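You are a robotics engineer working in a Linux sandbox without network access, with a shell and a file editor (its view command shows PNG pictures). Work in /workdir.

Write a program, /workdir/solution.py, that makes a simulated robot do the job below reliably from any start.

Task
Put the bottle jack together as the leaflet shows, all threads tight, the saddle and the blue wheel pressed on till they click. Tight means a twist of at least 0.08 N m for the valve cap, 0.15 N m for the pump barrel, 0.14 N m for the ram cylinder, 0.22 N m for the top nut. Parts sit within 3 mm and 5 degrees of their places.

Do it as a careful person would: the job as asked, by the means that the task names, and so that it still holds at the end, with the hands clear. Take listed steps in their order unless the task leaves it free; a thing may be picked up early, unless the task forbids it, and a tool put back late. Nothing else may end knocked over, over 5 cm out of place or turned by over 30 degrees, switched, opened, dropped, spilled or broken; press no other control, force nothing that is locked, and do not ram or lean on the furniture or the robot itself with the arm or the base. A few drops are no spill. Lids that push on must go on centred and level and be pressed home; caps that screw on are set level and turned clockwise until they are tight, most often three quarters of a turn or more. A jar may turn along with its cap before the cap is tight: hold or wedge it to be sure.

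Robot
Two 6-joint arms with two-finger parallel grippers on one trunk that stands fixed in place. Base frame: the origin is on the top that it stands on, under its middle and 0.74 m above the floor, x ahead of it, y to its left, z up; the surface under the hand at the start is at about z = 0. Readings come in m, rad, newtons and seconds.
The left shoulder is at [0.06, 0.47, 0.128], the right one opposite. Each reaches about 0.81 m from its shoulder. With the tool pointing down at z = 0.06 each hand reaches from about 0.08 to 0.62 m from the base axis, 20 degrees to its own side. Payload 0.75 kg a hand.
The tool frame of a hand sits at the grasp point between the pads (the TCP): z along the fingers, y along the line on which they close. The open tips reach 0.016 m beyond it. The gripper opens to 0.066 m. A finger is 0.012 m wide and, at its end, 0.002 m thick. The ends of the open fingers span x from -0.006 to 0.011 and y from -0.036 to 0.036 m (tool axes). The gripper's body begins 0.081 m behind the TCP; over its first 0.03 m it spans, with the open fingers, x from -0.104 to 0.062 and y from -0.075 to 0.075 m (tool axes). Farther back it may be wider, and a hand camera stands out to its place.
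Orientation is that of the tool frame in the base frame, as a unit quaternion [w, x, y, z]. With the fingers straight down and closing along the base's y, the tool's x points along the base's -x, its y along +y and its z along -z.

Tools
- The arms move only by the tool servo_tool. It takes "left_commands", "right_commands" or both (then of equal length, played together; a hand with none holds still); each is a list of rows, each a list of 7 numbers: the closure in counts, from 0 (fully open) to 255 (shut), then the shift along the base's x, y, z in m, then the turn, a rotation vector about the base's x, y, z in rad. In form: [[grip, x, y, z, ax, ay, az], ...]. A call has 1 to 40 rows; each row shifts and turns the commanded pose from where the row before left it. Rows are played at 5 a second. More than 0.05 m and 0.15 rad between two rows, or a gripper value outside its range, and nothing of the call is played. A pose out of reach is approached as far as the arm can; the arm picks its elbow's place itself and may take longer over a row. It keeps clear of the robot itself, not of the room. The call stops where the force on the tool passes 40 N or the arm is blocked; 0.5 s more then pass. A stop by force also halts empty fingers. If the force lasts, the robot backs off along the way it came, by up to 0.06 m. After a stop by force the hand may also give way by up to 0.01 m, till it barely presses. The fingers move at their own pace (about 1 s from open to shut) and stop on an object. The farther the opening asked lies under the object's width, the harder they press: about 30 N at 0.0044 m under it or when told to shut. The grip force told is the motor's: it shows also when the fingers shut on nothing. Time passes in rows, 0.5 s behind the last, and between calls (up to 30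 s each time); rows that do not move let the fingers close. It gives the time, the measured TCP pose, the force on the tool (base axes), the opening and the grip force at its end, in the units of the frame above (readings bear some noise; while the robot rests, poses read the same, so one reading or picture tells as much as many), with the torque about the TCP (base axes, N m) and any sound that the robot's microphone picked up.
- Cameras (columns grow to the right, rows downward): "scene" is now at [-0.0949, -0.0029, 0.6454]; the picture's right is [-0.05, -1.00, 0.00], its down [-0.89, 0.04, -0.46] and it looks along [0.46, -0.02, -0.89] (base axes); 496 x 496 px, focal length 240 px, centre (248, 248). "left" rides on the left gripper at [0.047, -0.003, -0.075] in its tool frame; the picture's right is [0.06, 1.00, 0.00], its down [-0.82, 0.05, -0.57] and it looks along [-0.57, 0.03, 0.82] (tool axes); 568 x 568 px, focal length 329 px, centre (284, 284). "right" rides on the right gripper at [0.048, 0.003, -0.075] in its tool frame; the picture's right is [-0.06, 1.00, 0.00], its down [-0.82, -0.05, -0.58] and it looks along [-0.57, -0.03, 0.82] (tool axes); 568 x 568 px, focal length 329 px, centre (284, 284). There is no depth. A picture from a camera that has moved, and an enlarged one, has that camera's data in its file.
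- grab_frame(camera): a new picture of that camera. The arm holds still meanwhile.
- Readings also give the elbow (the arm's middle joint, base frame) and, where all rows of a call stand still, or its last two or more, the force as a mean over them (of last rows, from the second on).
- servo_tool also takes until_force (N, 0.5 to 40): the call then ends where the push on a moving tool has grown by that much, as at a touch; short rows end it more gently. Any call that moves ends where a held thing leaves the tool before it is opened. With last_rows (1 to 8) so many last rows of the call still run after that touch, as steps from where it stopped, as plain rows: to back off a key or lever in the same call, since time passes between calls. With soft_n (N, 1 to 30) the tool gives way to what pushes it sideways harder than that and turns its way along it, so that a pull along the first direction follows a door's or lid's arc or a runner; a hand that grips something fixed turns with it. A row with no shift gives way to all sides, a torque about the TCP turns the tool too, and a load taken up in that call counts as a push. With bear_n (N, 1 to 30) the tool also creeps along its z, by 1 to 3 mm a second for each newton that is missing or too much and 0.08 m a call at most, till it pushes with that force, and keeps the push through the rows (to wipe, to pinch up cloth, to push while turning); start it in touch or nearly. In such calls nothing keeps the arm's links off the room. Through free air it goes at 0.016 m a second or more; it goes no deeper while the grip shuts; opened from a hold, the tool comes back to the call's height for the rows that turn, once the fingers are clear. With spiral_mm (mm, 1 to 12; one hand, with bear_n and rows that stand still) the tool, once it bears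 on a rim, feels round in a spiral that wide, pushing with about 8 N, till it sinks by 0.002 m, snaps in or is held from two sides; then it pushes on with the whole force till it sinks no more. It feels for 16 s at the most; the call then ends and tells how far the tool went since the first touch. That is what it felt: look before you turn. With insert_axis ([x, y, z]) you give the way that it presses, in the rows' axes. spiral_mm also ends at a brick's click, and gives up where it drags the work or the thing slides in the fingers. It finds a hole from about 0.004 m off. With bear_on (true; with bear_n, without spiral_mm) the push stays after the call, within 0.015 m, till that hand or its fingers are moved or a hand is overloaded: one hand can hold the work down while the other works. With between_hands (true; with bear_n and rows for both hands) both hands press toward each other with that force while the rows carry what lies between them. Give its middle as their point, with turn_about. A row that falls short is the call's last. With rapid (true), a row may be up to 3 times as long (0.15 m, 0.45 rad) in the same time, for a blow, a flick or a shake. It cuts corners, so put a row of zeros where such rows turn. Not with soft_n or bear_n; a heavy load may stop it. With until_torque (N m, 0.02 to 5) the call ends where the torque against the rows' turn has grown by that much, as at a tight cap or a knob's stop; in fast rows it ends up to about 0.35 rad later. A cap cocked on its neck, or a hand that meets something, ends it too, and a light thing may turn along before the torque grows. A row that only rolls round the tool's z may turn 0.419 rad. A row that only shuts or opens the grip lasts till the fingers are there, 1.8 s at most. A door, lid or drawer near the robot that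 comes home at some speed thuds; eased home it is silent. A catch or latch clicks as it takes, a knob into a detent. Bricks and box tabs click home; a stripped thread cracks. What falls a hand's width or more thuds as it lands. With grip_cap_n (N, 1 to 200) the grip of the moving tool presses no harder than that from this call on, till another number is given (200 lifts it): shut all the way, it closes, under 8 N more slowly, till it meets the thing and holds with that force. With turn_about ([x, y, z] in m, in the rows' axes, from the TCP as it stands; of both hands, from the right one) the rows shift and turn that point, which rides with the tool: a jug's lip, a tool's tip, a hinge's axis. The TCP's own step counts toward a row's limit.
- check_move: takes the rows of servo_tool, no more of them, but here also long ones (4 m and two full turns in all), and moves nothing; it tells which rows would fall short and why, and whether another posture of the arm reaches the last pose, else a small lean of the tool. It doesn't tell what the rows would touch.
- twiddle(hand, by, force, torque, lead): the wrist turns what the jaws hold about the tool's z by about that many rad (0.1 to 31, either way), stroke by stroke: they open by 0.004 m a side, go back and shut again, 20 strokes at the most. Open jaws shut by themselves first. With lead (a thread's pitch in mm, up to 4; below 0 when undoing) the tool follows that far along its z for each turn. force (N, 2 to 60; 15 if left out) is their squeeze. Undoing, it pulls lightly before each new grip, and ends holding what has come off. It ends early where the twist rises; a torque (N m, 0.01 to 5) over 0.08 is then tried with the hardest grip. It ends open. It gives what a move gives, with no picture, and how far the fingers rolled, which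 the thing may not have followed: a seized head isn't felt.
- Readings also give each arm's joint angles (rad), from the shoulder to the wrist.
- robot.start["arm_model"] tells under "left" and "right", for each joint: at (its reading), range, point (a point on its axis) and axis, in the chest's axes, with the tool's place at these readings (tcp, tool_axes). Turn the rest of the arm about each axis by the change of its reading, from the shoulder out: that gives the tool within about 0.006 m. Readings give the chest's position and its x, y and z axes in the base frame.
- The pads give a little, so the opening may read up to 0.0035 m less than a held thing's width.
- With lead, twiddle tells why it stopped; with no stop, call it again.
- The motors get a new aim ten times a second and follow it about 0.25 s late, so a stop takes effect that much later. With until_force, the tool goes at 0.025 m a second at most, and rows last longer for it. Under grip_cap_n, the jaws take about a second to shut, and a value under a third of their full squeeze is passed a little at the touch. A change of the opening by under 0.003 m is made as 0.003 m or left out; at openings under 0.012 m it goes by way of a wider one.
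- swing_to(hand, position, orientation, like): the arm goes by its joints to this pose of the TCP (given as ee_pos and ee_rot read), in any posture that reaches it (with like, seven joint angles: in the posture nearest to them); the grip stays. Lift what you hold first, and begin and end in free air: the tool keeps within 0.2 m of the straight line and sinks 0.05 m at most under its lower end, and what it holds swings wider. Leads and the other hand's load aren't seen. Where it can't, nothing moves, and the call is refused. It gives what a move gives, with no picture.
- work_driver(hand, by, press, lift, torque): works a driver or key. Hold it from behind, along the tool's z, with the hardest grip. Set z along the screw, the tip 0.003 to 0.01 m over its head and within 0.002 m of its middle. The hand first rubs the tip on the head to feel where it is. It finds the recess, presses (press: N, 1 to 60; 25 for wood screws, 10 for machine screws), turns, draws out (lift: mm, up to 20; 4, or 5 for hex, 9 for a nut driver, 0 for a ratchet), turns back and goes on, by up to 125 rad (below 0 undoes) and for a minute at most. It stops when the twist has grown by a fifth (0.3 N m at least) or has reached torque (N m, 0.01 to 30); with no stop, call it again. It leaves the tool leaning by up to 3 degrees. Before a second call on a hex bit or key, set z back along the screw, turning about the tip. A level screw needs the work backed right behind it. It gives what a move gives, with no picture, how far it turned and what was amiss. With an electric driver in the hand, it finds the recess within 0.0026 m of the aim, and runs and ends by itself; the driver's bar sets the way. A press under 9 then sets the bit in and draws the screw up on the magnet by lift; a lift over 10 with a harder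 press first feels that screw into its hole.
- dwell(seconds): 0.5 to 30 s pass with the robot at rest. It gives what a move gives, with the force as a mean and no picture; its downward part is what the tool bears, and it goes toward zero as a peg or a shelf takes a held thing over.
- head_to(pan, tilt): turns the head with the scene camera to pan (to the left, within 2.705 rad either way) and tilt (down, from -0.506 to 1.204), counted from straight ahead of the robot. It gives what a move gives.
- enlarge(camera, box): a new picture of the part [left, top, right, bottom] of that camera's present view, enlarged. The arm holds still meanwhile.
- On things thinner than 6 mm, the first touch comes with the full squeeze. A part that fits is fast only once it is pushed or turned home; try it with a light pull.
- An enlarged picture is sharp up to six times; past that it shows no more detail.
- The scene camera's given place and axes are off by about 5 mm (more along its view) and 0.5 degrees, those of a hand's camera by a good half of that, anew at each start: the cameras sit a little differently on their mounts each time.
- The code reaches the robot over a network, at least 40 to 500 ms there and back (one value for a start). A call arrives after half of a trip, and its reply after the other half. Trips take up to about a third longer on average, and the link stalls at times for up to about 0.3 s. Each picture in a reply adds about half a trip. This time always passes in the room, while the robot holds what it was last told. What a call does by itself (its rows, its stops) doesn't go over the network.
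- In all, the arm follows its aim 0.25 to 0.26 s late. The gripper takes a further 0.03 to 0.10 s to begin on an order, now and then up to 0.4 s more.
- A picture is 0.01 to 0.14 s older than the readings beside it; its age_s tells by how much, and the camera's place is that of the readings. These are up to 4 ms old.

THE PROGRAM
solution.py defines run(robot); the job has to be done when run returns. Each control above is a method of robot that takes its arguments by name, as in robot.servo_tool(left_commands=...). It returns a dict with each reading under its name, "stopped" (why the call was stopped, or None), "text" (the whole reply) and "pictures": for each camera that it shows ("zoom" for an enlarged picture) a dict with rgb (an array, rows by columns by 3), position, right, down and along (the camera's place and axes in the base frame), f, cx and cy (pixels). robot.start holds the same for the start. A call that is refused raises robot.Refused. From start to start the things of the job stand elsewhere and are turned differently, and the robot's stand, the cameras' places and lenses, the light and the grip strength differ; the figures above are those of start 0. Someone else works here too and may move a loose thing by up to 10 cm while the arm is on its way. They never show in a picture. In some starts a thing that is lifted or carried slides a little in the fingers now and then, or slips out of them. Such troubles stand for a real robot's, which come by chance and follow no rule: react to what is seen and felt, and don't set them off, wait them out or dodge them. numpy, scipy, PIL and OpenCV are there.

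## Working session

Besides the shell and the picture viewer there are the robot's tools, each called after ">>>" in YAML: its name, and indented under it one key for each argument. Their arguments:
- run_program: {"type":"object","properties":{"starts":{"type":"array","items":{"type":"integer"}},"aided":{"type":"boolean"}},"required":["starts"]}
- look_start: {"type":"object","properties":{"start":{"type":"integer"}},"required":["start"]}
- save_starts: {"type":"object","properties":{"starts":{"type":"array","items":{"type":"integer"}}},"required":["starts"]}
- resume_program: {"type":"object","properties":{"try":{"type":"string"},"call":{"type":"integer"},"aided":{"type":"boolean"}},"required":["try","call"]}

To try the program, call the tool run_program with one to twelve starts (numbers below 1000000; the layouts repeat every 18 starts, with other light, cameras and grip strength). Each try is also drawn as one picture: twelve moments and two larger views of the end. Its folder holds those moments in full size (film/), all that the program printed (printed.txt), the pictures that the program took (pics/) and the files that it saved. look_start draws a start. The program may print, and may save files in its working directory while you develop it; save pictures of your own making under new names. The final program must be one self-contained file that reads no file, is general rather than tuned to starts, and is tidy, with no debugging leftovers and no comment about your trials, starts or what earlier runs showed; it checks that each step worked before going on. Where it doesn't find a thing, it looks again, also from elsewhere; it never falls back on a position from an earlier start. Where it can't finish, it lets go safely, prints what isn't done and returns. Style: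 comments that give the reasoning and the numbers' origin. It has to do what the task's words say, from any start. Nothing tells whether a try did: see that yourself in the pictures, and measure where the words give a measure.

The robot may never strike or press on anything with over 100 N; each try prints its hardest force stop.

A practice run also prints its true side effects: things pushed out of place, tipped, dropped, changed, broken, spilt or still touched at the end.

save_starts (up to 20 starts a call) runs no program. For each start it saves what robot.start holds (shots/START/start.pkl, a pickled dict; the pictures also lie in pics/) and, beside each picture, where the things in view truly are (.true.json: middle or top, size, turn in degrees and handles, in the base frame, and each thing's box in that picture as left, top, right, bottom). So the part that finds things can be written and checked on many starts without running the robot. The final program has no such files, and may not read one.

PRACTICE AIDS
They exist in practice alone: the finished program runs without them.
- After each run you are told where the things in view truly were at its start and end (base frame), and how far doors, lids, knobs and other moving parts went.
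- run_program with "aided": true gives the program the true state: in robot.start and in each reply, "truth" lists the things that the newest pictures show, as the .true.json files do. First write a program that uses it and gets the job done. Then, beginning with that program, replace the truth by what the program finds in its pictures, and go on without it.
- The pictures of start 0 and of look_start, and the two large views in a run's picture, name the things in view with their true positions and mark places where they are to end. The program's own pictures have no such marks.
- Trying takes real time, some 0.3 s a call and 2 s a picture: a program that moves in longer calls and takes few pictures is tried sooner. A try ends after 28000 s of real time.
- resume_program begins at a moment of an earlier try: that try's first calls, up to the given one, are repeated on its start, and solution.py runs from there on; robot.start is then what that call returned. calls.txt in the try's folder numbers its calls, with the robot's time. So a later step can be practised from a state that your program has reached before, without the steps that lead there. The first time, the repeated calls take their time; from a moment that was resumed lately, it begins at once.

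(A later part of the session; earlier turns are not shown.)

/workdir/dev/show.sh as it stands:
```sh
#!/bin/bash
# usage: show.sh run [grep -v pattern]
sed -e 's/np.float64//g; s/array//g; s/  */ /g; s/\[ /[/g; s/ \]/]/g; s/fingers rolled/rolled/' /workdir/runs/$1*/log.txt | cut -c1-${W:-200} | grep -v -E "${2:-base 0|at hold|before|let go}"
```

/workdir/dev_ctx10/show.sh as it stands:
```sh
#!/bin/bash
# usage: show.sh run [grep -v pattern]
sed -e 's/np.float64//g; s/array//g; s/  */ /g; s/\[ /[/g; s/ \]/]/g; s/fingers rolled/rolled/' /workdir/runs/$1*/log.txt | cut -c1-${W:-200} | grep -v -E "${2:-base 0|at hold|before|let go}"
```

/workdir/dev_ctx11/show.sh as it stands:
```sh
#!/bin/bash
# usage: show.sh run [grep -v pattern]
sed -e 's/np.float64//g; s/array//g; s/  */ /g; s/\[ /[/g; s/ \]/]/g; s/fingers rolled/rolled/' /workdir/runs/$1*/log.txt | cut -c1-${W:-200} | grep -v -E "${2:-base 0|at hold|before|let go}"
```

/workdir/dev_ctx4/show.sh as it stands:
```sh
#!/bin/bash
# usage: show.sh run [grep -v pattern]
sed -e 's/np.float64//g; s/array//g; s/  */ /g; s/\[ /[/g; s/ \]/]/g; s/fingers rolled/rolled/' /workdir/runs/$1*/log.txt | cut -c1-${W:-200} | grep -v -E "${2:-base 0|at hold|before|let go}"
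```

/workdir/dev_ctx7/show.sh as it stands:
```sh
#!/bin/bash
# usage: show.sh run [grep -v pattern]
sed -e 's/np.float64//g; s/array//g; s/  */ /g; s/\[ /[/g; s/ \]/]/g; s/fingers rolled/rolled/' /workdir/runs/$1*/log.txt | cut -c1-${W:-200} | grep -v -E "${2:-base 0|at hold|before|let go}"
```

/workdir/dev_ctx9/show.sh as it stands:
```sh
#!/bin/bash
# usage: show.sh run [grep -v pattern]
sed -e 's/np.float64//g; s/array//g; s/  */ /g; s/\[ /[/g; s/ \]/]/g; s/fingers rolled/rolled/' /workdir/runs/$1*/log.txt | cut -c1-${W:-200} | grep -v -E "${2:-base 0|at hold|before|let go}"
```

```bash
cd /workdir/dev; for s in 97 100 101 103; do echo "=== $s"; W=210 ./show.sh 047_start$s "view|cost|base 0|advance|stock|unsuited|base found|let go" ; done; sed -n 1,400p ../runs/047_start101/replies.txt | tail -22 | cut -c1-420
```

```text
=== 97
[81] refind seal 0.906 [-0.87 -1.29 0.] -2.615
[85] at hold [-0.27 -0.38 -0.4 0.19 -1.9 2.93]
[86] grip 8 0 34.800 5.800
[86] gripped 34.800 [0.67 0.12 0.49 0.59 0.06 -0.98]
[87] later 8 34.800 4.900
[88] TROUBLE the seal slipped out of the fingers
=== 100
[58] refind seal 0.921 [2.53 0.52 0.] -0.000
[66] at hold [-0.03 0.64 0.71 0.59 2.59 -4.45]
[67] grip 4 0 37.200 1.700
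[67] gripped 37.200 [0.56 0.5 1.11 -1.39 2.84 -0.42]
[68] later 4 36.100 3.900
[73] load seal False 29.100 ((0.0), ([0.09, 0.03, 0.04, 0.01, -0. , 0.])) ((0.04), ([0.04, 0.08, 10.1 , -0.02, -0.02, 0.]))
[73] truth [([0.475, 0.358, 0.019], 0, [0.053, 0.053, 0.005]), ([0.47, 0.277, 0.074], 0, [0.053, 0.053, 0.005])]
[77] load seal False 29.100 ((0.01), ([0.16, 0.05, -0.01, -0.01, -0.01, 0.])) ((0.05), ([-0.06, 0.02, 9.83, 0.03, 0. , 0.]))
[77] truth 29.100 [([0.475, 0.358, 0.019], 0, [0.053, 0.053, 0.005]), ([0.464, 0.281, 0.07], 0, [0.053, 0.053, 0.005])]
[80] load seal False 29.100 ((0.01), ([-0.05, 0.02, 0.03, 0. , 0. , -0.])) ((0.04), ([-0.01, -0.01, 9.28, -0.04, -0.03, -0.]))
[86] put left 4.0 side [0.38 -0.97 0.] tilt [-0.03 -0.24 -0.03] F [2.47 -1.38 4.99] w 29.1 
[88] grip 4 0.039 37.800 0.900
[94] refind seal 0.876 [7.61 2.14 0.] -0.005
[101] at hold [-0.49 -0.37 -0.31 -1.48 -2.63 1.61]
[102] grip 1 0 47.600 0.100
[102] gripped 47.600 [-0.47 -0.7 -0.39 -3.04 -0.34 -0.34]
[103] later 1 35.000 1.500
[108] load seal False 35.000 ((0.01), ([0.06, 0.07, 0.12, 0. , 0.01, 0.])) ((0.01), ([-0.68, -0.06, 1.23, 0.01, 0.02, 0.]))
[108] truth [([0.478, 0.357, 0.08], 0, [0.053, 0.053, 0.005]), ([0.469, 0.278, 0.019], 0, [0.053, 0.053, 0.005])]
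[112] load seal False 35.000 ((-0.0), ([-0.03, 0.09, 0.14, -0. , 0.02, 0.])) ((0.01), ([-0.48, -0.01, 1.05, 0.02, 0.04, 0.]))
[112] truth 35.000 [([0.471, 0.362, 0.078], 0, [0.053, 0.053, 0.005]), ([0.469, 0.278, 0.019], 0, [0.053, 0.053, 0.005])]
[115] load seal False 35.000 ((0.03), ([-0.11, 0.01, 0.01, 0.01, -0. , 0.])) ((0.03), ([-0.21, 0.02, 0.18, 0.05, -0.02, 0.]))
[119] put left -1.2 side [1.13 -0.5 0.] tilt [-0.06 -0.42 -0.14] F [-4.05 1.26 2.36] w 35.0 
[121] grip 1 0.045 45.400 0.400
[127] refind seal 0.935 [-1.05 3.05 0.] 0.000
[135] at hold [0.91 0.05 0.56 -2.2 2.33 -1.11]
[136] grip 8 0 38.600 4.300
[136] gripped 38.600 [0.69 0.08 0.26 -2.14 2.41 5.15]
[137] later 8 35.000 6.800
[142] load seal False 27.200 ((0.04), ([-0.23, -0.02, 0.06, 0.01, 0.01, 0.])) ((0.04), ([-0.47, 0.02, 0.41, 0.02, 0.02, -0.]))
[142] truth [([0.45, 0.353, 0.019], 0, [0.053, 0.053, 0.005]), ([0.47, 0.277, 0.079], 0, [0.053, 0.053, 0.005])]
[146] load seal False 27.200 ((0.01), ([0.04, 0.01, 0.05, 0. , 0.01, -0.])) ((0.03), ([-0.26, 0.1 , 10.99, -0.03, 0.02, 0.]))
[146] truth 27.200 [([0.45, 0.353, 0.019], 0, [0.053, 0.053, 0.005]), ([0.466, 0.282, 0.074], 1, [0.053, 0.053, 0.005])]
[149] load seal False 27.200 ((0.04), ([0.26, 0.01, -0.01, 0.01, -0.01, -0.])) ((0.04), ([-0.53, 0.11, 10.71, 0.01, 0.1 , -0.]))
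[153] put left 1.1 side [1.42 0.52 0.] tilt [-0.11 0.11 -0.06] F [-1.66 0.52 4.14] w 27.4 
[155] grip 8 0.037 29.100 3.800
[161] refind seal 0.797 [-26.21 -4.62 0.] 0.000
[170] at hold [0.12 0.31 0.95 -0.18 1.33 1.6]
[171] grip 200 0 24.100 22.500
[171] gripped 24.100 [-0.56 0.91 -0.07 -0.74 -2.6 -2.37]
[172] later 200 24.100 22.600
[177] load seal False 24.100 ((-0.05), ([0.06, -0.01, 0.04, 0.01, 0.01, 0.])) ((-0.02), ([-0.42, -0.26, 0.6 , 0.1 , 0.03, -0.01]))
[177] truth [([0.456, 0.353, 0.08], 0, [0.053, 0.053, 0.005]), ([0.447, 0.274, 0.019], 0, [0.053, 0.053, 0.005])]
[181] load seal False 24.100 ((0.0), ([0.1 , 0.01, 0.04, -0. , 0. , 0.])) ((-0.03), ([-0.91, 0.27, 10.08, -0.07, -0.09, 0.]))
[181] truth 24.100 [([0.454, 0.354, 0.078], 0, [0.053, 0.053, 0.005]), ([0.447, 0.274, 0.019], 0, [0.053, 0.053, 0.005])]
[184] load seal False 24.100 ((-0.04), ([0.18, -0.05, -0.03, 0.01, -0. , 0.])) ((-0.0), ([0.46, 0.01, 4.28, 0.01, 0.01, 0.]))
[188] put left 0.1 side [2.05 -0.4 0.] tilt [0.17 -0.36 0.09] F [-1.16 0.24 2.63] w 24.1 
[190] grip 200 0.034 33.000 2.000
=== 101
[58] refind seal 0.935 [-1.35 2.5 0.] -0.000
[67] at hold [0.69 -0.03 1.04 -0.49 7.52 2.13]
[68] grip 4 0 36.500 4.100
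[68] gripped 36.500 [-0.5 -0.66 0.28 2.43 1.04 -1.94]
[69] later 4 36.500 3.800
[70] TROUBLE the seal slipped out of the fingers
=== 103
[58] refind seal 0.960 [0.32 1.08 0.] -1.020
[65] at hold [0.01 -0.55 0.12 1.27 1.2 -3.06]
[66] grip 4 0 30.000 3.500
[66] gripped 30.000 [-0.6 0.17 -1.6 -2.87 1.29 6.78]
[67] later 4 30.000 3.300
[72] load seal False 30.000 ((0.02), ([-0.74, -0.02, -0.3 , -0.01, -0.02, -0.])) ((-0.0), ([-0.99, 0.08, 0.02, -0.07, -0.09, 0.]))
[72] truth [([0.473, 0.363, 0.019], 0, [0.053, 0.053, 0.005]), ([0.477, 0.282, 0.08], 0, [0.053, 0.053, 0.005])]
[76] load seal False 30.000 ((0.02), ([-0.13, -0.07, 0.02, 0.01, -0.01, -0.])) ((0.03), ([-0.39, 0.06, 0.56, -0.03, -0.1 , -0.]))
[76] truth 30.000 [([0.473, 0.363, 0.019], 0, [0.053, 0.053, 0.005]), ([0.47, 0.284, 0.076], 1, [0.053, 0.053, 0.005])]
[79] load seal False 30.000 ((-0.01), ([-0.02, 0.04, 0.02, -0.01, 0. , -0.])) ((-0.0), ([-0.05, 0.02, 0.15, -0.01, -0.02, -0.]))
[83] put left -0.7 side [1.75 -0.71 0.] tilt [-0. -0.26 0.05] F [-3.91 1.57 2.49] w 30.0 
[85] grip 4 0.040 40.200 1.200
[91] refind seal 0.942 [1.63 -1.16 0.] -0.401
[100] at hold [-0.2 -0.02 -0.49 -3.16 -1.51 4.02]
[101] grip 1 0 47.300 0.900
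[101] gripped 47.300 [-0.12 0.27 -0.49 -3.13 -1.57 -1.93]
[102] later 1 43.500 1.500
[104] TROUBLE the seal slipped out of the fingers
[61] servo_tool {'left_commands': 2}
    clock: 149.5 | left_ee_pos: [0.4641, 0.2245, 0.0341] | left_force: [1.2, -0.9, 2.6] | left_moment: [0.09, 0.15, -0.02] | left_width: 0.066 | left_grasp_force: 0.2
[62] servo_tool {'left_commands': 1}
    clock: 150.5 | left_ee_pos: [0.464, 0.2246, 0.0338] | left_force: [0.7, -0.9, 2.6] | left_moment: [0.12, 0.14, 0.03] | left_width: 0.066 | left_grasp_force: 0.1
[63] servo_tool {'left_commands': 1}
    clock: 151.4 | left_ee_pos: [0.4626, 0.2256, 0.0301] | left_force: [-4.7, 3.1, 0.3] | left_moment: [-0.09, -0.12, -0.01] | left_width: 0.066 | left_grasp_force: 0.0
[64] servo_tool {'left_commands': 1}
    clock: 152.4 | left_ee_pos: [0.4645, 0.2248, 0.0297] | left_force: [6.1, -3.2, -1.4] | left_moment: [0.13, 0.11, -0.01] | left_width: 0.066 | left_grasp_force: 0.0
[65] servo_tool {'left_commands': 1}
    clock: 153.3 | left_ee_pos: [0.4635, 0.2255, 0.0293] | left_force: [6.2, -3.5, -1.5] | left_moment: [0.03, -0.05, 0.01] | left_width: 0.066 | left_grasp_force: 0.0
[66] servo_tool {'left_commands': 1}
    clock: 154.4 | left_ee_pos: [0.4628, 0.2261, 0.0299] | left_force: [2.8, -2.5, -1.4] | left_moment: [0.08, 0.1, -0.05] | left_width: 0.066 | left_grasp_force: 0.1
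[67] servo_tool {'left_commands': 1}
    clock: 155.3 | left_ee_pos: [0.4628, 0.2259, 0.0302] | left_force: [1.5, -1.3, -3.0] | left_moment: [0.06, 0.0, -0.04] | left_width: 0.066 | left_grasp_force: 0.0
[68] servo_tool {'left_commands': 1, 'grip_cap_n': 4}
    clock: 158.3 | left_ee_pos: [0.4638, 0.225, 0.031] | left_force: [4.3, -2.2, 0.2] | left_mean force: [2.77, -1.92, -0.71] | left_moment: [0.11, 0.13, 0.05] | left_width: 0.0365 | left_grasp_force: 4.1
[69] servo_tool {'left_commands': 5}
    clock: 160.0 | left_ee_pos: [0.464, 0.2251, 0.0314] | left_force: [5.1, -2.5, -1.0] | left_mean force: [3.93, -2.64, 0.0] | left_moment: [-0.01, 0.14, 0.09] | left_width: 0.0365 | left_grasp_force: 3.8
[70] servo_tool {'left_commands': 1}
    clock: 162.1 | left_ee_pos: [0.4652, 0.2238, 0.0376] | left_force: [1.7, -1.4, 0.4] | left_moment: [0.1, 0.1, -0.02] | left_width: 0.015 | left_grasp_force: 0.1 | stopped in row 1 (left hand): the held thing left the tool; the commanded pose is now the measured one
[71] servo_tool {'left_commands': 17}
    clock: 166.3 | left_ee_pos: [0.2627, 0.4734, 0.2864] | left_force: [3.8, -0.5, 2.3] | left_moment: [-0.04, -0.18, 0.01] | left_width: 0.0 | left_grasp_force: 0.0
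```

```bash
cd /workdir/dev; sed -n 60,259p m1_geometry.py; cat m3_vision.py
```

```text
def step_map(frame):
    """The matrix that turns a small step of a body into the step of a frame fixed in it."""
    back = frame[:3, :3].T
    return np.block([[back, back @ np.cross(np.eye(3), frame[:3, 3]).T], [np.zeros((3, 3)), back]])


def unit(v):
    v = np.asarray(v, float)
    return v / np.maximum(np.linalg.norm(v, axis=-1, keepdims=True), 1e-12)


def swing(a, b):
    """The smallest rotation that takes direction a to direction b."""
    axis = np.cross(a, b)
    return turn(unit(axis) * np.arctan2(np.linalg.norm(axis), np.dot(a, b)))


def between(A, B, share):
    """The pose that share of the way from A to B, on a straight line."""
    return pose(A[:3, 3] + share * (B[:3, 3] - A[:3, 3]), A[:3, :3] @ turn(share * turn_of(inv(A) @ B)))


def yaw_of(T):
    return np.arctan2(T[1, 0], T[0, 0])


def wrap(angle):
    return (angle + np.pi) % (2 * np.pi) - np.pi


# ---------------------------------------------------------------- solids

EDGE_STEP = 1.5 * MM   # spacing of the points that stand for an edge


def line_points(a, b):
    n = int(np.clip(np.linalg.norm(b - a) / EDGE_STEP, 1, 40))
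    return a + ((np.arange(n) + 0.5) / n)[:, None] * (b - a), np.tile(unit(b - a), (n, 1))


class Lathe:
    """A turned solid. Its outline is a list of (radius, height) in mm that runs
    outward along the underside, up the outside and inward along the top."""

    def __init__(self, stuff, outline, at=(0, 0, 0), rot=None):
        self.stuff = stuff
        self.T = pose(np.array(at) * MM, rot)
        self.outline = o = np.array(outline, float) * MM
        self.r0, self.z0 = o[:-1].T
        self.dr, self.dz = np.diff(o, axis=0).T
        low, high = o[:, 1].min(), o[:, 1].max()
        self.centre = carry(self.T, [0, 0, (low + high) / 2])
        self.radius = np.hypot(o[:, 0].max(), (high - low) / 2)
        points, tangents = [], []
        for r, z in (o[:-1] if np.allclose(o[0], o[-1]) else o):
            if r > 0:
                n = int(np.clip(2 * np.pi * r / EDGE_STEP, 24, 72))
                c, s = np.cos(np.arange(n) * 2 * np.pi / n), np.sin(np.arange(n) * 2 * np.pi / n)
                points.append(np.c_[r * c, r * s, np.full(n, z)])
                tangents.append(np.c_[-s, c, np.zeros(n)])
        self.points = carry(self.T, np.vstack(points))
        self.tangents = np.vstack(tangents) @ self.T[:3, :3].T

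    def placed(self, T):
        T = T @ self.T
        return Lathe(self.stuff, self.outline / MM, T[:3, 3] / MM, T[:3, :3])

    def edges(self, eye):
        """Its circles, and the lines along which sight from the eye grazes its walls."""
        e = carry(inv(self.T), eye)
        away, side = np.hypot(e[0], e[1]), np.arctan2(e[1], e[0])
        points, tangents = [self.points], [self.tangents]
        for r0, z0, dr, dz in zip(self.r0, self.z0, self.dr, self.dz):
            if dz > 1.4 * MM and abs(r0 + dr / dz * (e[2] - z0)) < away:
                half = np.arccos((r0 + dr / dz * (e[2] - z0)) / away)
                for a in (side - half, side + half):
                    u = np.array([np.cos(a), np.sin(a), 0])
                    p, t = line_points(*carry(self.T, [u * r0 + Z * z0, u * (r0 + dr) + Z * (z0 + dz)]))
                    points.append(p)
                    tangents.append(t)
        return np.vstack(points), np.vstack(tangents)

    def hit(self, eye, rays):
        """How far each ray goes till it meets the solid, and the normal there."""
        o, d = carry(inv(self.T), eye), rays @ self.T[:3, :3]
        dx, dy, dz = d.T[:, :, None]
        flat = np.abs(self.dz) < 1e-9
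        slope = self.dr / np.where(flat, 1, self.dz)
        r_eye = self.r0 + slope * (o[2] - self.z0)
        a = dx * dx + dy * dy - (slope * dz) ** 2
        b = o[0] * dx + o[1] * dy - r_eye * slope * dz
        c = o[0] ** 2 + o[1] ** 2 - r_eye ** 2
        with np.errstate(all="ignore"):
            root = np.sqrt(b * b - a * c)
            t = np.where(flat, (self.z0 - o[2]) / dz, np.stack([(-b - root) / a, (-b + root) / a]))
            share = np.where(flat, (np.hypot(o[0] + t * dx, o[1] + t * dy) - self.r0) / self.dr,
                             (o[2] + t * dz - self.z0) / self.dz)
            t = np.where((share >= 0) & (share <= 1) & (t > 0), t, np.inf).min(axis=0)
        k = t.argmin(axis=1)
        t = t[np.arange(len(t)), k]
        outward = unit((o + np.where(np.isfinite(t), t, 0)[:, None] * d) * [1, 1, 0])
        return t, unit(outward * self.dz[k, None] - Z * self.dr[k, None]) @ self.T[:3, :3].T

    def gaps(self, points):
        """How far points are from the cylinder that holds the solid."""
        p = carry(inv(self.T), points)
        (_, low), (radius, high) = self.outline.min(axis=0), self.outline.max(axis=0)
        out, up = np.hypot(p[:, 0], p[:, 1]) - radius, np.maximum(low - p[:, 2], p[:, 2] - high)
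        return np.where((out > 0) & (up > 0), np.hypot(out, up), np.maximum(out, up))

    def skin(self, spacing):
        """Points all over that cylinder's wall."""
        (_, low), (radius, high) = self.outline.min(axis=0), self.outline.max(axis=0)
        angles = np.linspace(0, 2 * np.pi, max(8, int(2 * np.pi * radius / spacing)), endpoint=False)
        return carry(self.T, [(radius * np.cos(a), radius * np.sin(a), z) for a in angles
                              for z in np.linspace(low, high, int((high - low) / spacing) + 2)])


class Block:
    """A convex solid between two polygons with as many corners each (mm)."""

    def __init__(self, stuff, lower, upper):
        self.stuff = stuff
        lower, upper = np.array(lower, float) * MM, np.array(upper, float) * MM
        self.corners = np.vstack([lower, upper])
        self.centre = self.corners.mean(axis=0)
        self.radius = np.linalg.norm(self.corners - self.centre, axis=1).max()
        after, above = np.roll(lower, -1, axis=0), np.roll(upper, -1, axis=0)
        walls = unit(np.cross(above - lower, upper - after))
        ends = [unit(np.cross(p[len(p) // 3] - p[0], p[2 * len(p) // 3] - p[0])) for p in (lower, upper)]
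        on = np.vstack([(lower + after + upper + above) / 4, lower[:1], upper[:1]])
        normals = np.vstack([walls, ends])
        self.normals = normals * np.sign(np.sum(normals * (on - self.centre), axis=1))[:, None]
        self.offsets = np.sum(self.normals * on, axis=1)
        walls = self.normals[:-2]
        sharp = np.sum(walls * np.roll(walls, 1, axis=0), axis=1) < np.cos(35 * DEG)
        lines = [*zip(lower, after), *zip(upper, above), *zip(lower[sharp], upper[sharp])]
        self.points, self.tangents = map(np.vstack, zip(*(line_points(a, b) for a, b in lines)))

    def placed(self, T):
        return Block(self.stuff, *np.split(carry(T, self.corners) / MM, 2))

    def edges(self, eye):
        return self.points, self.tangents

    def hit(self, eye, rays):
        rate = rays @ self.normals.T
        with np.errstate(all="ignore"):
            t = (self.offsets - self.normals @ eye) / rate
        enter = np.where(rate < 0, t, -np.inf)
        near, far = enter.max(axis=1), np.where(rate >= 0, t, np.inf).min(axis=1)
        return np.where((near < far) & (near > 0), near, np.inf), self.normals[enter.argmax(axis=1)]

    def gaps(self, points):
        """How far points are from the solid, at least."""
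        return (points @ self.normals.T - self.offsets).max(axis=1)

    def skin(self, spacing):
        """Points all over its walls."""
        lower, upper = np.split(self.corners, 2)
        points = []
        for share in np.linspace(0, 1, int(np.linalg.norm(upper - lower, axis=1).max() / spacing) + 2):
            ring = lower + share * (upper - lower)
            points += [np.linspace(a, b, int(np.linalg.norm(b - a) / spacing) + 1, endpoint=False)
                       for a, b in zip(ring, np.roll(ring, -1, axis=0))]
        return np.vstack(points)


def prism(stuff, polygon, z0, z1):
    return Block(stuff, [(x, y, z0) for x, y in polygon], [(x, y, z1) for x, y in polygon])


def box(stuff, x0, x1, y0, y1, z0, z1):
    return prism(stuff, [(x0, y0), (x1, y0), (x1, y1), (x0, y1)], z0, z1)


def rounded(half_x, half_y, radius):
    """A rectangle with round corners."""
    return [(sx * (half_x - radius) + radius * np.cos(a), sy * (half_y - radius) + radius * np.sin(a))
            for k, (sx, sy) in enumerate([(1, 1), (-1, 1), (-1, -1), (1, -1)])
            for a in (k + np.linspace(0, 1, 5)) * np.pi / 2]


def cast(bodies, rays):
    """What rays from the origin meet first among bodies, a list of (solids, pose):
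    the distance, the body's number (-1 for none), the stuff and the normal."""
    far, owner = np.full(len(rays), np.inf), np.full(len(rays), -1)
    stuff, normal = np.zeros(len(rays), int), np.zeros((len(rays), 3))
    for number, (solids, T) in enumerate(bodies):
        eye, local = inv(T)[:3, 3], rays @ T[:3, :3]
        for solid in solids:
            to = solid.centre - eye
            close = np.flatnonzero(to @ to - (local @ to) ** 2 < 1.01 * solid.radius ** 2)
            if len(close):
                t, n = solid.hit(eye, local[close])
                first = t < far[close]
                k = close[first]
                far[k], owner[k], stuff[k], normal[k] = t[first], number, solid.stuff, n[first] @ T[:3, :3].T
    return far, owner, stuff, normal


# ---------------------------------------------------------------- pictures and edges

class Picture:
    """One picture. T is the camera's pose, with x to the right, y down and z along the view."""

    def __init__(self, shot):
        self.raw = shot["rgb"]  # DEV
        self.rgb = cv2.GaussianBlur(shot["rgb"].astype(np.float32), (0, 0), 0.7)
        self.f, self.centre = shot["f"], np.array([shot["cx"], shot["cy"]]) - 0.5
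        axes = Rotation.from_matrix(np.c_[shot["right"], shot["down"], shot["along"]])
        self.T = pose(shot["position"], axes.as_matrix())
        self.size = np.array(self.rgb.shape[1::-1])
        self.hues, self.level = None, 100   # the pixels' classes and the table's brightness, once worked out

    def pixels(self, points):
        """Where points, given in the camera's axes, are in the picture."""
        return points[..., :2] / np.maximum(points[..., 2:], 1e-3) * self.f + self.centre

    def rays(self, pixels):
        flat = (np.asarray(pixels, float) - self.centre) / self.f
        return unit(np.concatenate([flat, np.ones(flat.shape[:-1] + (1,))], axis=-1))

    def inside(self, pixels, margin=3):
        return np.all((pixels > margin) & (pixels < self.size - 1 - margin), axis=-1)

    def colours(self, pixels):
        pixels = pixels.astype(np.float32)
        return cv2.remap(self.rgb, pixels[..., 0], pixels[..., 1], cv2.INTER_LINEAR,
                         borderMode=cv2.BORDER_REPLICATE)


class Outline:
    """The edges of one body that the camera should see, given what hides it."""

    def __init__(self, pic, solids, T, others=()):
        points, tangents = map(np.vstack, zip(*(s.edges(inv(T)[:3, 3]) for s in solids)))
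        seen = carry(T, points)
        at = pic.pixels(seen)
        along = pic.pixels(seen + 0.1 * MM * tangents @ T[:3, :3].T) - at
        # An edge that points at the camera has no direction in the picture.
        keep = np.flatnonzero(pic.inside(at) & (seen[:, 2] > 0.02)
                              & (np.linalg.norm(along, axis=1) > 0.2 * 0.1 * MM * pic.f / seen[:, 2]))
        at, normal = at[keep], unit(along[keep])[:, ::-1] * [1, -1]
        depth = np.linalg.norm(seen[keep], axis=1)
        aside = normal * (0.25 * MM * pic.f / depth)[:, None]
        bodies = [(solids, T), *others]
        (far0, own0, stuff0, n0), (far1, own1, stuff1, n1) = (
            cast(bodies, pic.rays(at + s * aside)) for s in (-1, 1))
        free0, free1 = far0 > depth - 2.5 * MM, far1 > depth - 2.5 * MM
        # Beside the outline of a round wall, the body itself comes well before the edge.
        visible = ((own0 == 0) & (free1 | free0 & (own1 == 0))) | ((own1 == 0) & free0)
        with np.errstate(invalid="ignore"):
            gap = np.abs(far0 - far1) > 3 * MM
        unlike = stuff0 != stuff1
        crease = np.sum(n0 * n1, axis=1) < np.cos(25 * DEG)
        use = visible & (unlike | gap | crease)
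        self.index, self.points, self.normal = keep[use], points[keep[use]], normal[use]
        self.sides = np.c_[stuff0, stuff1][use]
        # Faces of one stuff differ by shading alone, which is less sure than a change of stuff.
        self.weight = np.where(unlike, 1.0, np.where(gap, 0.6, 0.35))[use]


def contrast(pic, outline, at, reach):
    """How much of an edge there is at each step across the outline, within reach pixels.
    Shadows change brightness but hardly the hue, so a change of hue counts more."""
    steps = np.arange(-reach - 1, reach + 2)
    across = at[:, None] + steps[:, None] * outline.normal[:, None]
    along = (outline.normal[:, ::-1] * [1, -1])[:, None]
    rgb = sum(pic.colours(across + k * along) for k in (-1.2, 0, 1.2)) / 3
    change = (rgb[:, 2:] - rgb[:, :-2]) / 2
    mean = cv2.blur(rgb, (7, 1))[:, 1:-1]
    level = np.linalg.norm(mean, axis=2) + 25
    bright = np.sum(change * unit(mean), axis=2)
    hue = change - bright[..., None] * unit(mean)
    strength = np.sqrt(bright ** 2 + 6 * np.sum(hue ** 2, axis=2)) / level
    # Where red paint meets anything else, the redness must change the right way.
    sign = (outline.sides[:, 1] == RED).astype(float) - (outline.sides[:, 0] == RED)
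    redder = 4 * (hue[..., 0] - hue[..., 1]) * sign[:, None] / level
    return np.where(sign[:, None] != 0, np.clip(np.minimum(strength, redder), 0, None), strength)


def nearest_edges(strength, spread):
    """For each row the offset of the best edge, favouring near ones, and how sure it is."""
    reach = strength.shape[1] // 2
    left, mid, right = strength[:, :-2], strength[:, 1:-1], strength[:, 2:]
    steps = np.arange(1 - reach, reach)
    sure = mid / (mid + 0.04)
    merit = np.where((mid > left) & (mid >= right), sure * np.exp(-0.5 * (steps / spread) ** 2), 0)
    k = np.arange(len(mid)), merit.argmax(axis=1)
    fine = 0.5 * (left[k] - right[k]) / np.minimum(left[k] - 2 * mid[k] + right[k], -1e-9)
    return steps[k[1]] + np.clip(fine, -0.5, 0.5), np.where(merit[k] > 0, sure[k], 0) ** 2


def fit(pic, solids, T, doubt, others=(), reach=6, prior=None, axes=np.eye(4)):
    """Fit a body's pose in the camera's axes to the edges in the picture. doubt holds the standard
    deviations of its prior pose along and about axes, a frame given in its own. Gives the pose, the
    share of the outline that lies on edges, and the 6 x 6 information that the picture gave."""
    prior = T if prior is None else prior
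    change = step_map(axes)
    stiff = change.T @ np.diag(1 / np.square(doubt)) @ change
    info, share = np.zeros((6, 6)), 0.0
    for n, spread in enumerate(np.geomspace(max(reach / 2, 1.5), 1.5, 6)):
        if n % 3 == 0:
            outline = Outline(pic, solids, T, others)
            if len(outline.points) < 12:
                return T, 0.0, info
        at = pic.pixels(carry(T, outline.points))
        offset, sure = nearest_edges(contrast(pic, outline, at, int(2 * spread) + 2), spread)
        goal = np.sum(at * outline.normal, axis=1) + offset
        for _ in range(3):
            seen = carry(T, outline.points)
            miss = goal - np.sum(pic.pixels(seen) * outline.normal, axis=1)
            lever = np.c_[outline.normal, -np.sum(outline.normal * seen[:, :2], axis=1) / seen[:, 2]]
            lever = (lever * pic.f / seen[:, 2:]) @ T[:3, :3]
            J = np.c_[lever, np.cross(outline.points, lever)]
            # Neighbouring points err alike, so each counts as if it were unsure by 1.3 pixels and 0.3 mm.
            unsure = 1.3 ** 2 + (0.3 * MM * pic.f / seen[:, 2]) ** 2
            w = outline.weight * sure / (1 + (miss / (0.55 * spread)) ** 2) ** 2 / unsure
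            info = (J.T * w) @ J
            T = nudged(T, np.linalg.solve(info + stiff, (J.T * w) @ miss + stiff @ step_between(T, prior)))
        share = np.sum(outline.weight * np.sqrt(sure) * (np.abs(miss) < 1.3)) / np.sum(outline.weight)
    return T, share, info


def mosaic(shots):
    """One picture from enlarged parts of the same view."""
    cx, cy = max(s["cx"] for s in shots), max(s["cy"] for s in shots)
    corners = [(round(cx - s["cx"]), round(cy - s["cy"])) for s in shots]
    h, w = shots[0]["rgb"].shape[:2]
    rgb = np.zeros((max(y for _, y in corners) + h, max(x for x, _ in corners) + w, 3), np.uint8)
    for (x, y), shot in zip(corners, shots):
        rgb[y:y + h, x:x + w] = shot["rgb"]
    return Picture({**shots[0], "rgb": rgb, "cx": cx, "cy": cy})
```

```bash
cd /workdir/dev; cat m4_find.py
```

```text
# ---------------------------------------------------------------- finding things by colour

GREY, MIRROR, HIDDEN = STEEL, 9, 10   # what a pixel is to look like, beside the stuffs above
MAIN_HUE = {"base": RED, "tank": RED, "handle": RED, "valve": BRASS, "pin": BRASS, "washer": COPPER,
            "wheel": BLUE}


def hues(pic):
    """Each pixel's class by its hue against the table's. Shadows shift the two logarithms by under
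    0.1; grey things lie 0.3 toward blue, brass 0.5 from it, and red paint 0.8 toward red. Shadows
    leave the table half of its brightness, so what has but a fifth is a black part."""
    if pic.hues is None:
        rgb = cv2.GaussianBlur(pic.rgb, (0, 0), 0.8) + 6
        red, blue = np.log(rgb[..., 0] / rgb[..., 1]), np.log(rgb[..., 2] / rgb[..., 1])
        r, b, lit = red[::3, ::3], blue[::3, ::3], rgb[::3, ::3, 1] > 35
        tan = lit & (r > -0.05) & (r < 0.45) & (b < -0.12) & (b > -0.85) & (r - b > 0.22)
        if tan.sum() > 200:
            red, blue = red - np.median(r[tan]), blue - np.median(b[tan])
            pic.level = np.median(pic.rgb[::3, ::3, 1][tan])
        label = np.full(red.shape, TABLE, np.uint8)
        label[(blue - 0.5 * red > 0.17) | (pic.rgb[..., 1] < 0.2 * pic.level)] = GREY
        label[blue < -0.3] = BRASS
        label[(red > 0.25) & (blue < 0.05 - 0.15 * red) & (red > -0.8 * blue)] = COPPER
        label[(red > 0.4) & (blue >= 0.05 - 0.15 * red)] = RED
        label[(red > 0.05) & (blue > 0.27)] = RED   # paint with a sheen on it
        label[blue - red > 1.0] = BLUE
        pic.hues = label
    return pic.hues


def looks(pic, stuff, rays, normal):
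    """The class that a surface shows. Bright steel shows the grey room only where it mirrors
    something above the horizon; elsewhere it takes on the colour of what lies around it."""
    rising = (rays - 2 * np.sum(rays * normal, axis=1)[:, None] * normal) @ pic.T[2, :3] > 0.1
    look = np.where(np.isin(stuff, (BLACK, PAPER, FINGER)), GREY, stuff)
    return np.where((stuff == STEEL) & ~rising, MIRROR, look)


class Stencil:
    """The classes that a body should show, on every step-th pixel of a box around it."""

    def __init__(self, pic, solids, T, others=()):
        seen = carry(T, np.vstack([s.points[::3] for s in solids]))
        at = pic.pixels(seen)
        self.step = max(1, int(np.sqrt(np.prod(np.ptp(at, axis=0))) / 28))
        rim = max(2, int(3 * MM * pic.f / seen[:, 2].mean() / self.step))
        self.corner = np.maximum(at.min(axis=0) // self.step - rim - 1, -40).astype(int)
        end = np.minimum(at.max(axis=0) // self.step + rim + 2, pic.size // self.step + 40).astype(int)
        end = np.maximum(end, self.corner + 1)
        grid = np.stack(np.meshgrid(*map(np.arange, self.corner, end)), axis=-1) * self.step
        rays = pic.rays(grid.reshape(-1, 2))
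        _, owner, stuff, normal = cast([(solids, T), *others], rays)
        self.look = np.where(owner > 0, HIDDEN, looks(pic, stuff, rays, normal)).reshape(grid.shape[:2])
        self.body = (owner == 0).reshape(grid.shape[:2])
        grown = cv2.dilate(self.body.astype(np.uint8), np.ones((2 * rim + 1,) * 2, np.uint8)) > 0
        self.rim = grown & (owner < 0).reshape(grid.shape[:2])

    def brightness(self, pic):
        """How bright the body's grey faces are against the table."""
        rows, columns = np.nonzero(self.body & (self.look == GREY))
        pixels = (np.c_[columns, rows] + self.corner) * self.step
        return np.median(pic.colours(pixels[None])[..., 1]) / pic.level if len(rows) else 0

    def scores(self, label, reach):
        """For each shift within reach steps: the share of the body that shows its colour, less the
        share of its surroundings that shows one of its colours too."""
        small = label[::self.step, ::self.step]
        pad = reach + 42
        small = cv2.copyMakeBorder(small, pad, pad, pad, pad, cv2.BORDER_CONSTANT, value=HIDDEN)
        (x, y), (h, w) = self.corner + pad - reach, self.look.shape
        window = small[y:y + h + 2 * reach, x:x + w + 2 * reach]
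        sure = self.body & (self.look != MIRROR) & (self.look != TABLE)
        total = np.zeros((2 * reach + 1,) * 2, np.float32)
        if sure.sum() < 8 or window.shape != (h + 2 * reach, w + 2 * reach):
            return total

        def part(shows, mask):
            return cv2.matchTemplate(shows.astype(np.float32), mask.astype(np.float32), cv2.TM_CCORR)

        # What lies outside the picture counts neither way, as long as half of the body is inside.
        cut = np.any(window == HIDDEN)
        body, rim = (np.maximum(part(window != HIDDEN, mask), mask.sum() / 2 + 1) if cut else mask.sum() + 1
                     for mask in (sure, self.rim))
        for hue in np.unique(self.look[sure]):
            share = np.mean(self.look[sure] == hue)
            shows = (window == hue) | ((window == COPPER) & (hue == RED))   # red that mirrors the table
            total += part(shows, sure & (self.look == hue)) / body - min(1, 3 * share) * part(shows, self.rim) / rim
        return total


def on_plane(pic, pixel, height):
    """The place at that height which a pixel shows."""
    ray = pic.rays(pixel) @ pic.T[:3, :3].T
    return pic.T[:3, 3] + ray * (height - pic.T[2, 3]) / np.minimum(ray[..., 2:], -0.05)


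def middle(solids):
    points = np.vstack([s.points for s in solids])
    return (points.min(axis=0) + points.max(axis=0)) / 2


def best_shift(pic, solids, T, reach, others=()):
    """The pixel, within reach of where the middle of a body is expected, at which its colours are
    best shown, and the score there. T is in the camera's axes."""
    stencil = Stencil(pic, solids, T, others)
    steps = int(reach / stencil.step) + 1
    scores = stencil.scores(hues(pic), steps)
    row, column = np.unravel_index(scores.argmax(), scores.shape)
    return scores[row, column], pic.pixels(carry(T, middle(solids))) + (np.array([column, row]) - steps) * stencil.step


def match(pic, solids, T, reach, others=()):
    """Slide a body over the table, by up to reach pixels, to where its colours are. Gives the
    score and the pose; T is in the base frame."""
    score, pixel = best_shift(pic, solids, inv(pic.T) @ T, reach, others)
    centre = carry(T, middle(solids))
    return score, shifted(T, on_plane(pic, pixel, centre[2]) - centre)


def spun(solids, T, angle):
    """The pose of a body that is turned on the spot."""
    centre = carry(T, middle(solids))
    return pose(centre, Z * angle) @ pose(-centre) @ T


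def settle(pic, solids, T, reach, others=()):
    """Fit a body that rests on the table to the picture, within reach pixels: first by its colours, as gleams
    and shadows have edges too. Gives a score of up to 1, and the pose, in which it rests as it did."""
    # A tall body's top shifts by more pixels than its middle does, so the first match may overshoot.
    for reach in (reach, 0.4 * reach, 0.15 * reach)[:3 if reach > 8 else 1]:
        score, T = match(pic, solids, T, reach, others)
    half = np.abs(carry(pose(rot=T[:3, :3]), np.vstack([s.points for s in solids]) - middle(solids))[:, :2]).max()
    for step in (0.003 / half, -0.003 / half, 0.0015 / half, -0.0015 / half) if abs(T[2, 2]) < 0.5 or half > 0.04 else ():
        for _ in range(5):
            trial = match(pic, solids, spun(solids, T, step), 4, others)
            if trial[0] <= score:
                break
            score, T = trial
    centre = carry(T, middle(solids))
    frame, found = pose(centre), inv(pic.T) @ T
    for reach in (max(6, 2.5 * MM * pic.f / np.linalg.norm(centre - pic.T[:3, 3])), 4):
        found, share, _ = fit(pic, solids, found, [3 * MM, 3 * MM, 0.3 * MM, 0.002, 0.002, 0.1], others, reach,
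                              inv(pic.T) @ T, inv(T) @ frame)
    colour = Stencil(pic, solids, found, others).scores(hues(pic), 0)[0, 0]
    moved = pic.T @ found @ inv(T) @ frame
    level = pose([*moved[:2, 3], centre[2]], Z * yaw_of(moved)) @ inv(frame) @ T
    return (colour + min(share / 0.75, 1)) / 2, level


def patches(pic, hue, free):
    """The patches of one class where free allows, as (middle pixel, half size in pixels, area in m^2)."""
    mask = cv2.morphologyEx(((hues(pic) == hue) & free).astype(np.uint8), cv2.MORPH_OPEN, np.ones((2, 2)))
    mask = cv2.morphologyEx(mask, cv2.MORPH_CLOSE, np.ones((5, 5)))
    _, _, stats, centres = cv2.connectedComponentsWithStats(mask)
    found = []
    for (x, y, w, h, area), centre in zip(stats[1:], centres[1:]):
        scale = np.linalg.norm(on_plane(pic, centre, 0.015) - pic.T[:3, 3]) / pic.f
        if area * scale ** 2 > 50 * MM ** 2:
            found.append((centre, max(w, h) / 2, area * scale ** 2))
    return found


def sightings(pic, solids, hue, rests, free, others=()):
    """Where in the picture a body could be that shows mostly that hue, as a list of (score, pose)."""
    marked = [s for s in solids if s.stuff == hue] or solids
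    found = []
    for pixel, half, area in patches(pic, hue, free):
        for rest, period in rests:
            centre = carry(rest, middle(marked))
            if hue == GREY and rest[2, 2] > 0.9:
                centre[2] = carry(rest, 2 * middle(solids) * Z)[2]
            length = np.ptp(carry(rest, np.vstack([s.points for s in solids]))[:, :2], axis=0).max()
            trials = []
            for yaw in np.arange(0, period, max(6 * DEG, min(20 * DEG, 0.018 / length))) if period else [0]:
                T = pose(on_plane(pic, pixel, centre[2]), Z * yaw) @ pose(-centre) @ rest
                if not trials:
                    shown = Stencil(pic, solids, inv(pic.T) @ T)
                    scale = np.linalg.norm(carry(T, middle(marked)) - pic.T[:3, 3]) / pic.f * shown.step
                    if area < 0.3 * np.sum(shown.look == hue) * scale ** 2:
                        break
                trials.append(match(pic, solids, T, half + 4))
            trials.sort(key=lambda trial: -trial[0])
            kept = []
            for score, T in trials:
                if score > max(0.35, trials[0][0] - 0.15) and all(np.linalg.norm(turn_of(inv(T) @ K)) > 0.5 for K in kept):
                    kept.append(T)
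            for T in kept[:3]:
                score, T = settle(pic, solids, T, 4, others)
                # Black parts have a third of the table's brightness at most, steel ones over a half.
                if hue == GREY and (Stencil(pic, solids, inv(pic.T) @ T).brightness(pic) < 0.44) != (solids[0].stuff == BLACK):
                    score -= 0.25
                found.append((score, T))
    return sorted(found, key=lambda sighting: -sighting[0])


def find_leaflet(pic):
    """The leaflet's foot is a straight notch in the table as seen from above: paper behind it,
    table before it and beside its ends."""
    cell = 4 * MM
    xs, ys = np.arange(0.25, 0.8, cell), np.arange(-0.6, 0.6, cell)
    grid = np.stack([*np.meshgrid(xs, ys, indexing="ij"), np.zeros((len(xs), len(ys)))], axis=-1)
    notch = np.zeros((20, 131), np.float32)
    notch[:5, 13:-13], notch[5:10, 13:-13] = 1 / 525, -1 / 525
    notch[10:, :13] = notch[10:, -13:] = 1 / 260
    notch[10:, 13:26] = notch[10:, -26:-13] = -1 / 260
    best = (-np.inf, None)
    for yaw in np.arange(-15, 15.1, 1) * DEG:
        at = pic.pixels(carry(inv(pic.T) @ pose(rot=Z * yaw), grid)).astype(np.float32)
        table = cv2.remap((hues(pic) == TABLE).astype(np.float32), at[..., 0], at[..., 1], cv2.INTER_LINEAR)
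        scores = cv2.matchTemplate(table, notch, cv2.TM_CCORR) / 2
        i, j = np.unravel_index(scores.argmax(), scores.shape)
        if scores[i, j] > best[0]:
            best = scores[i, j], pose(rot=Z * yaw) @ pose((xs[i + 5] - cell / 2, ys[j + 65], 0))
    return best[1]


def open_table(pic, bodies=()):
    """The pixels that show the table and are not covered by one of the bodies."""
    step = 4
    grid = np.stack(np.meshgrid(*(np.arange(0, n + step, step) for n in pic.size)), axis=-1)
    x, y, _ = np.moveaxis(on_plane(pic, grid, 0), -1, 0)
    free = (x > -0.1) & (x < 0.8) & (np.abs(y) < 0.64)
    owner = cast([(solids, inv(pic.T) @ T) for solids, T in bodies], pic.rays(grid[free]))[1]
    free[free] = owner < 0
    free = cv2.erode(free.astype(np.uint8), np.ones((3, 3)), borderValue=1)
    free = np.kron(free, np.ones((step, step), np.uint8))[2:pic.size[1] + 2, 2:pic.size[0] + 2] > 0
    return free & (cv2.erode(pic.rgb.max(axis=2), np.ones((7, 7))) > 0)   # a mosaic has empty corners
```

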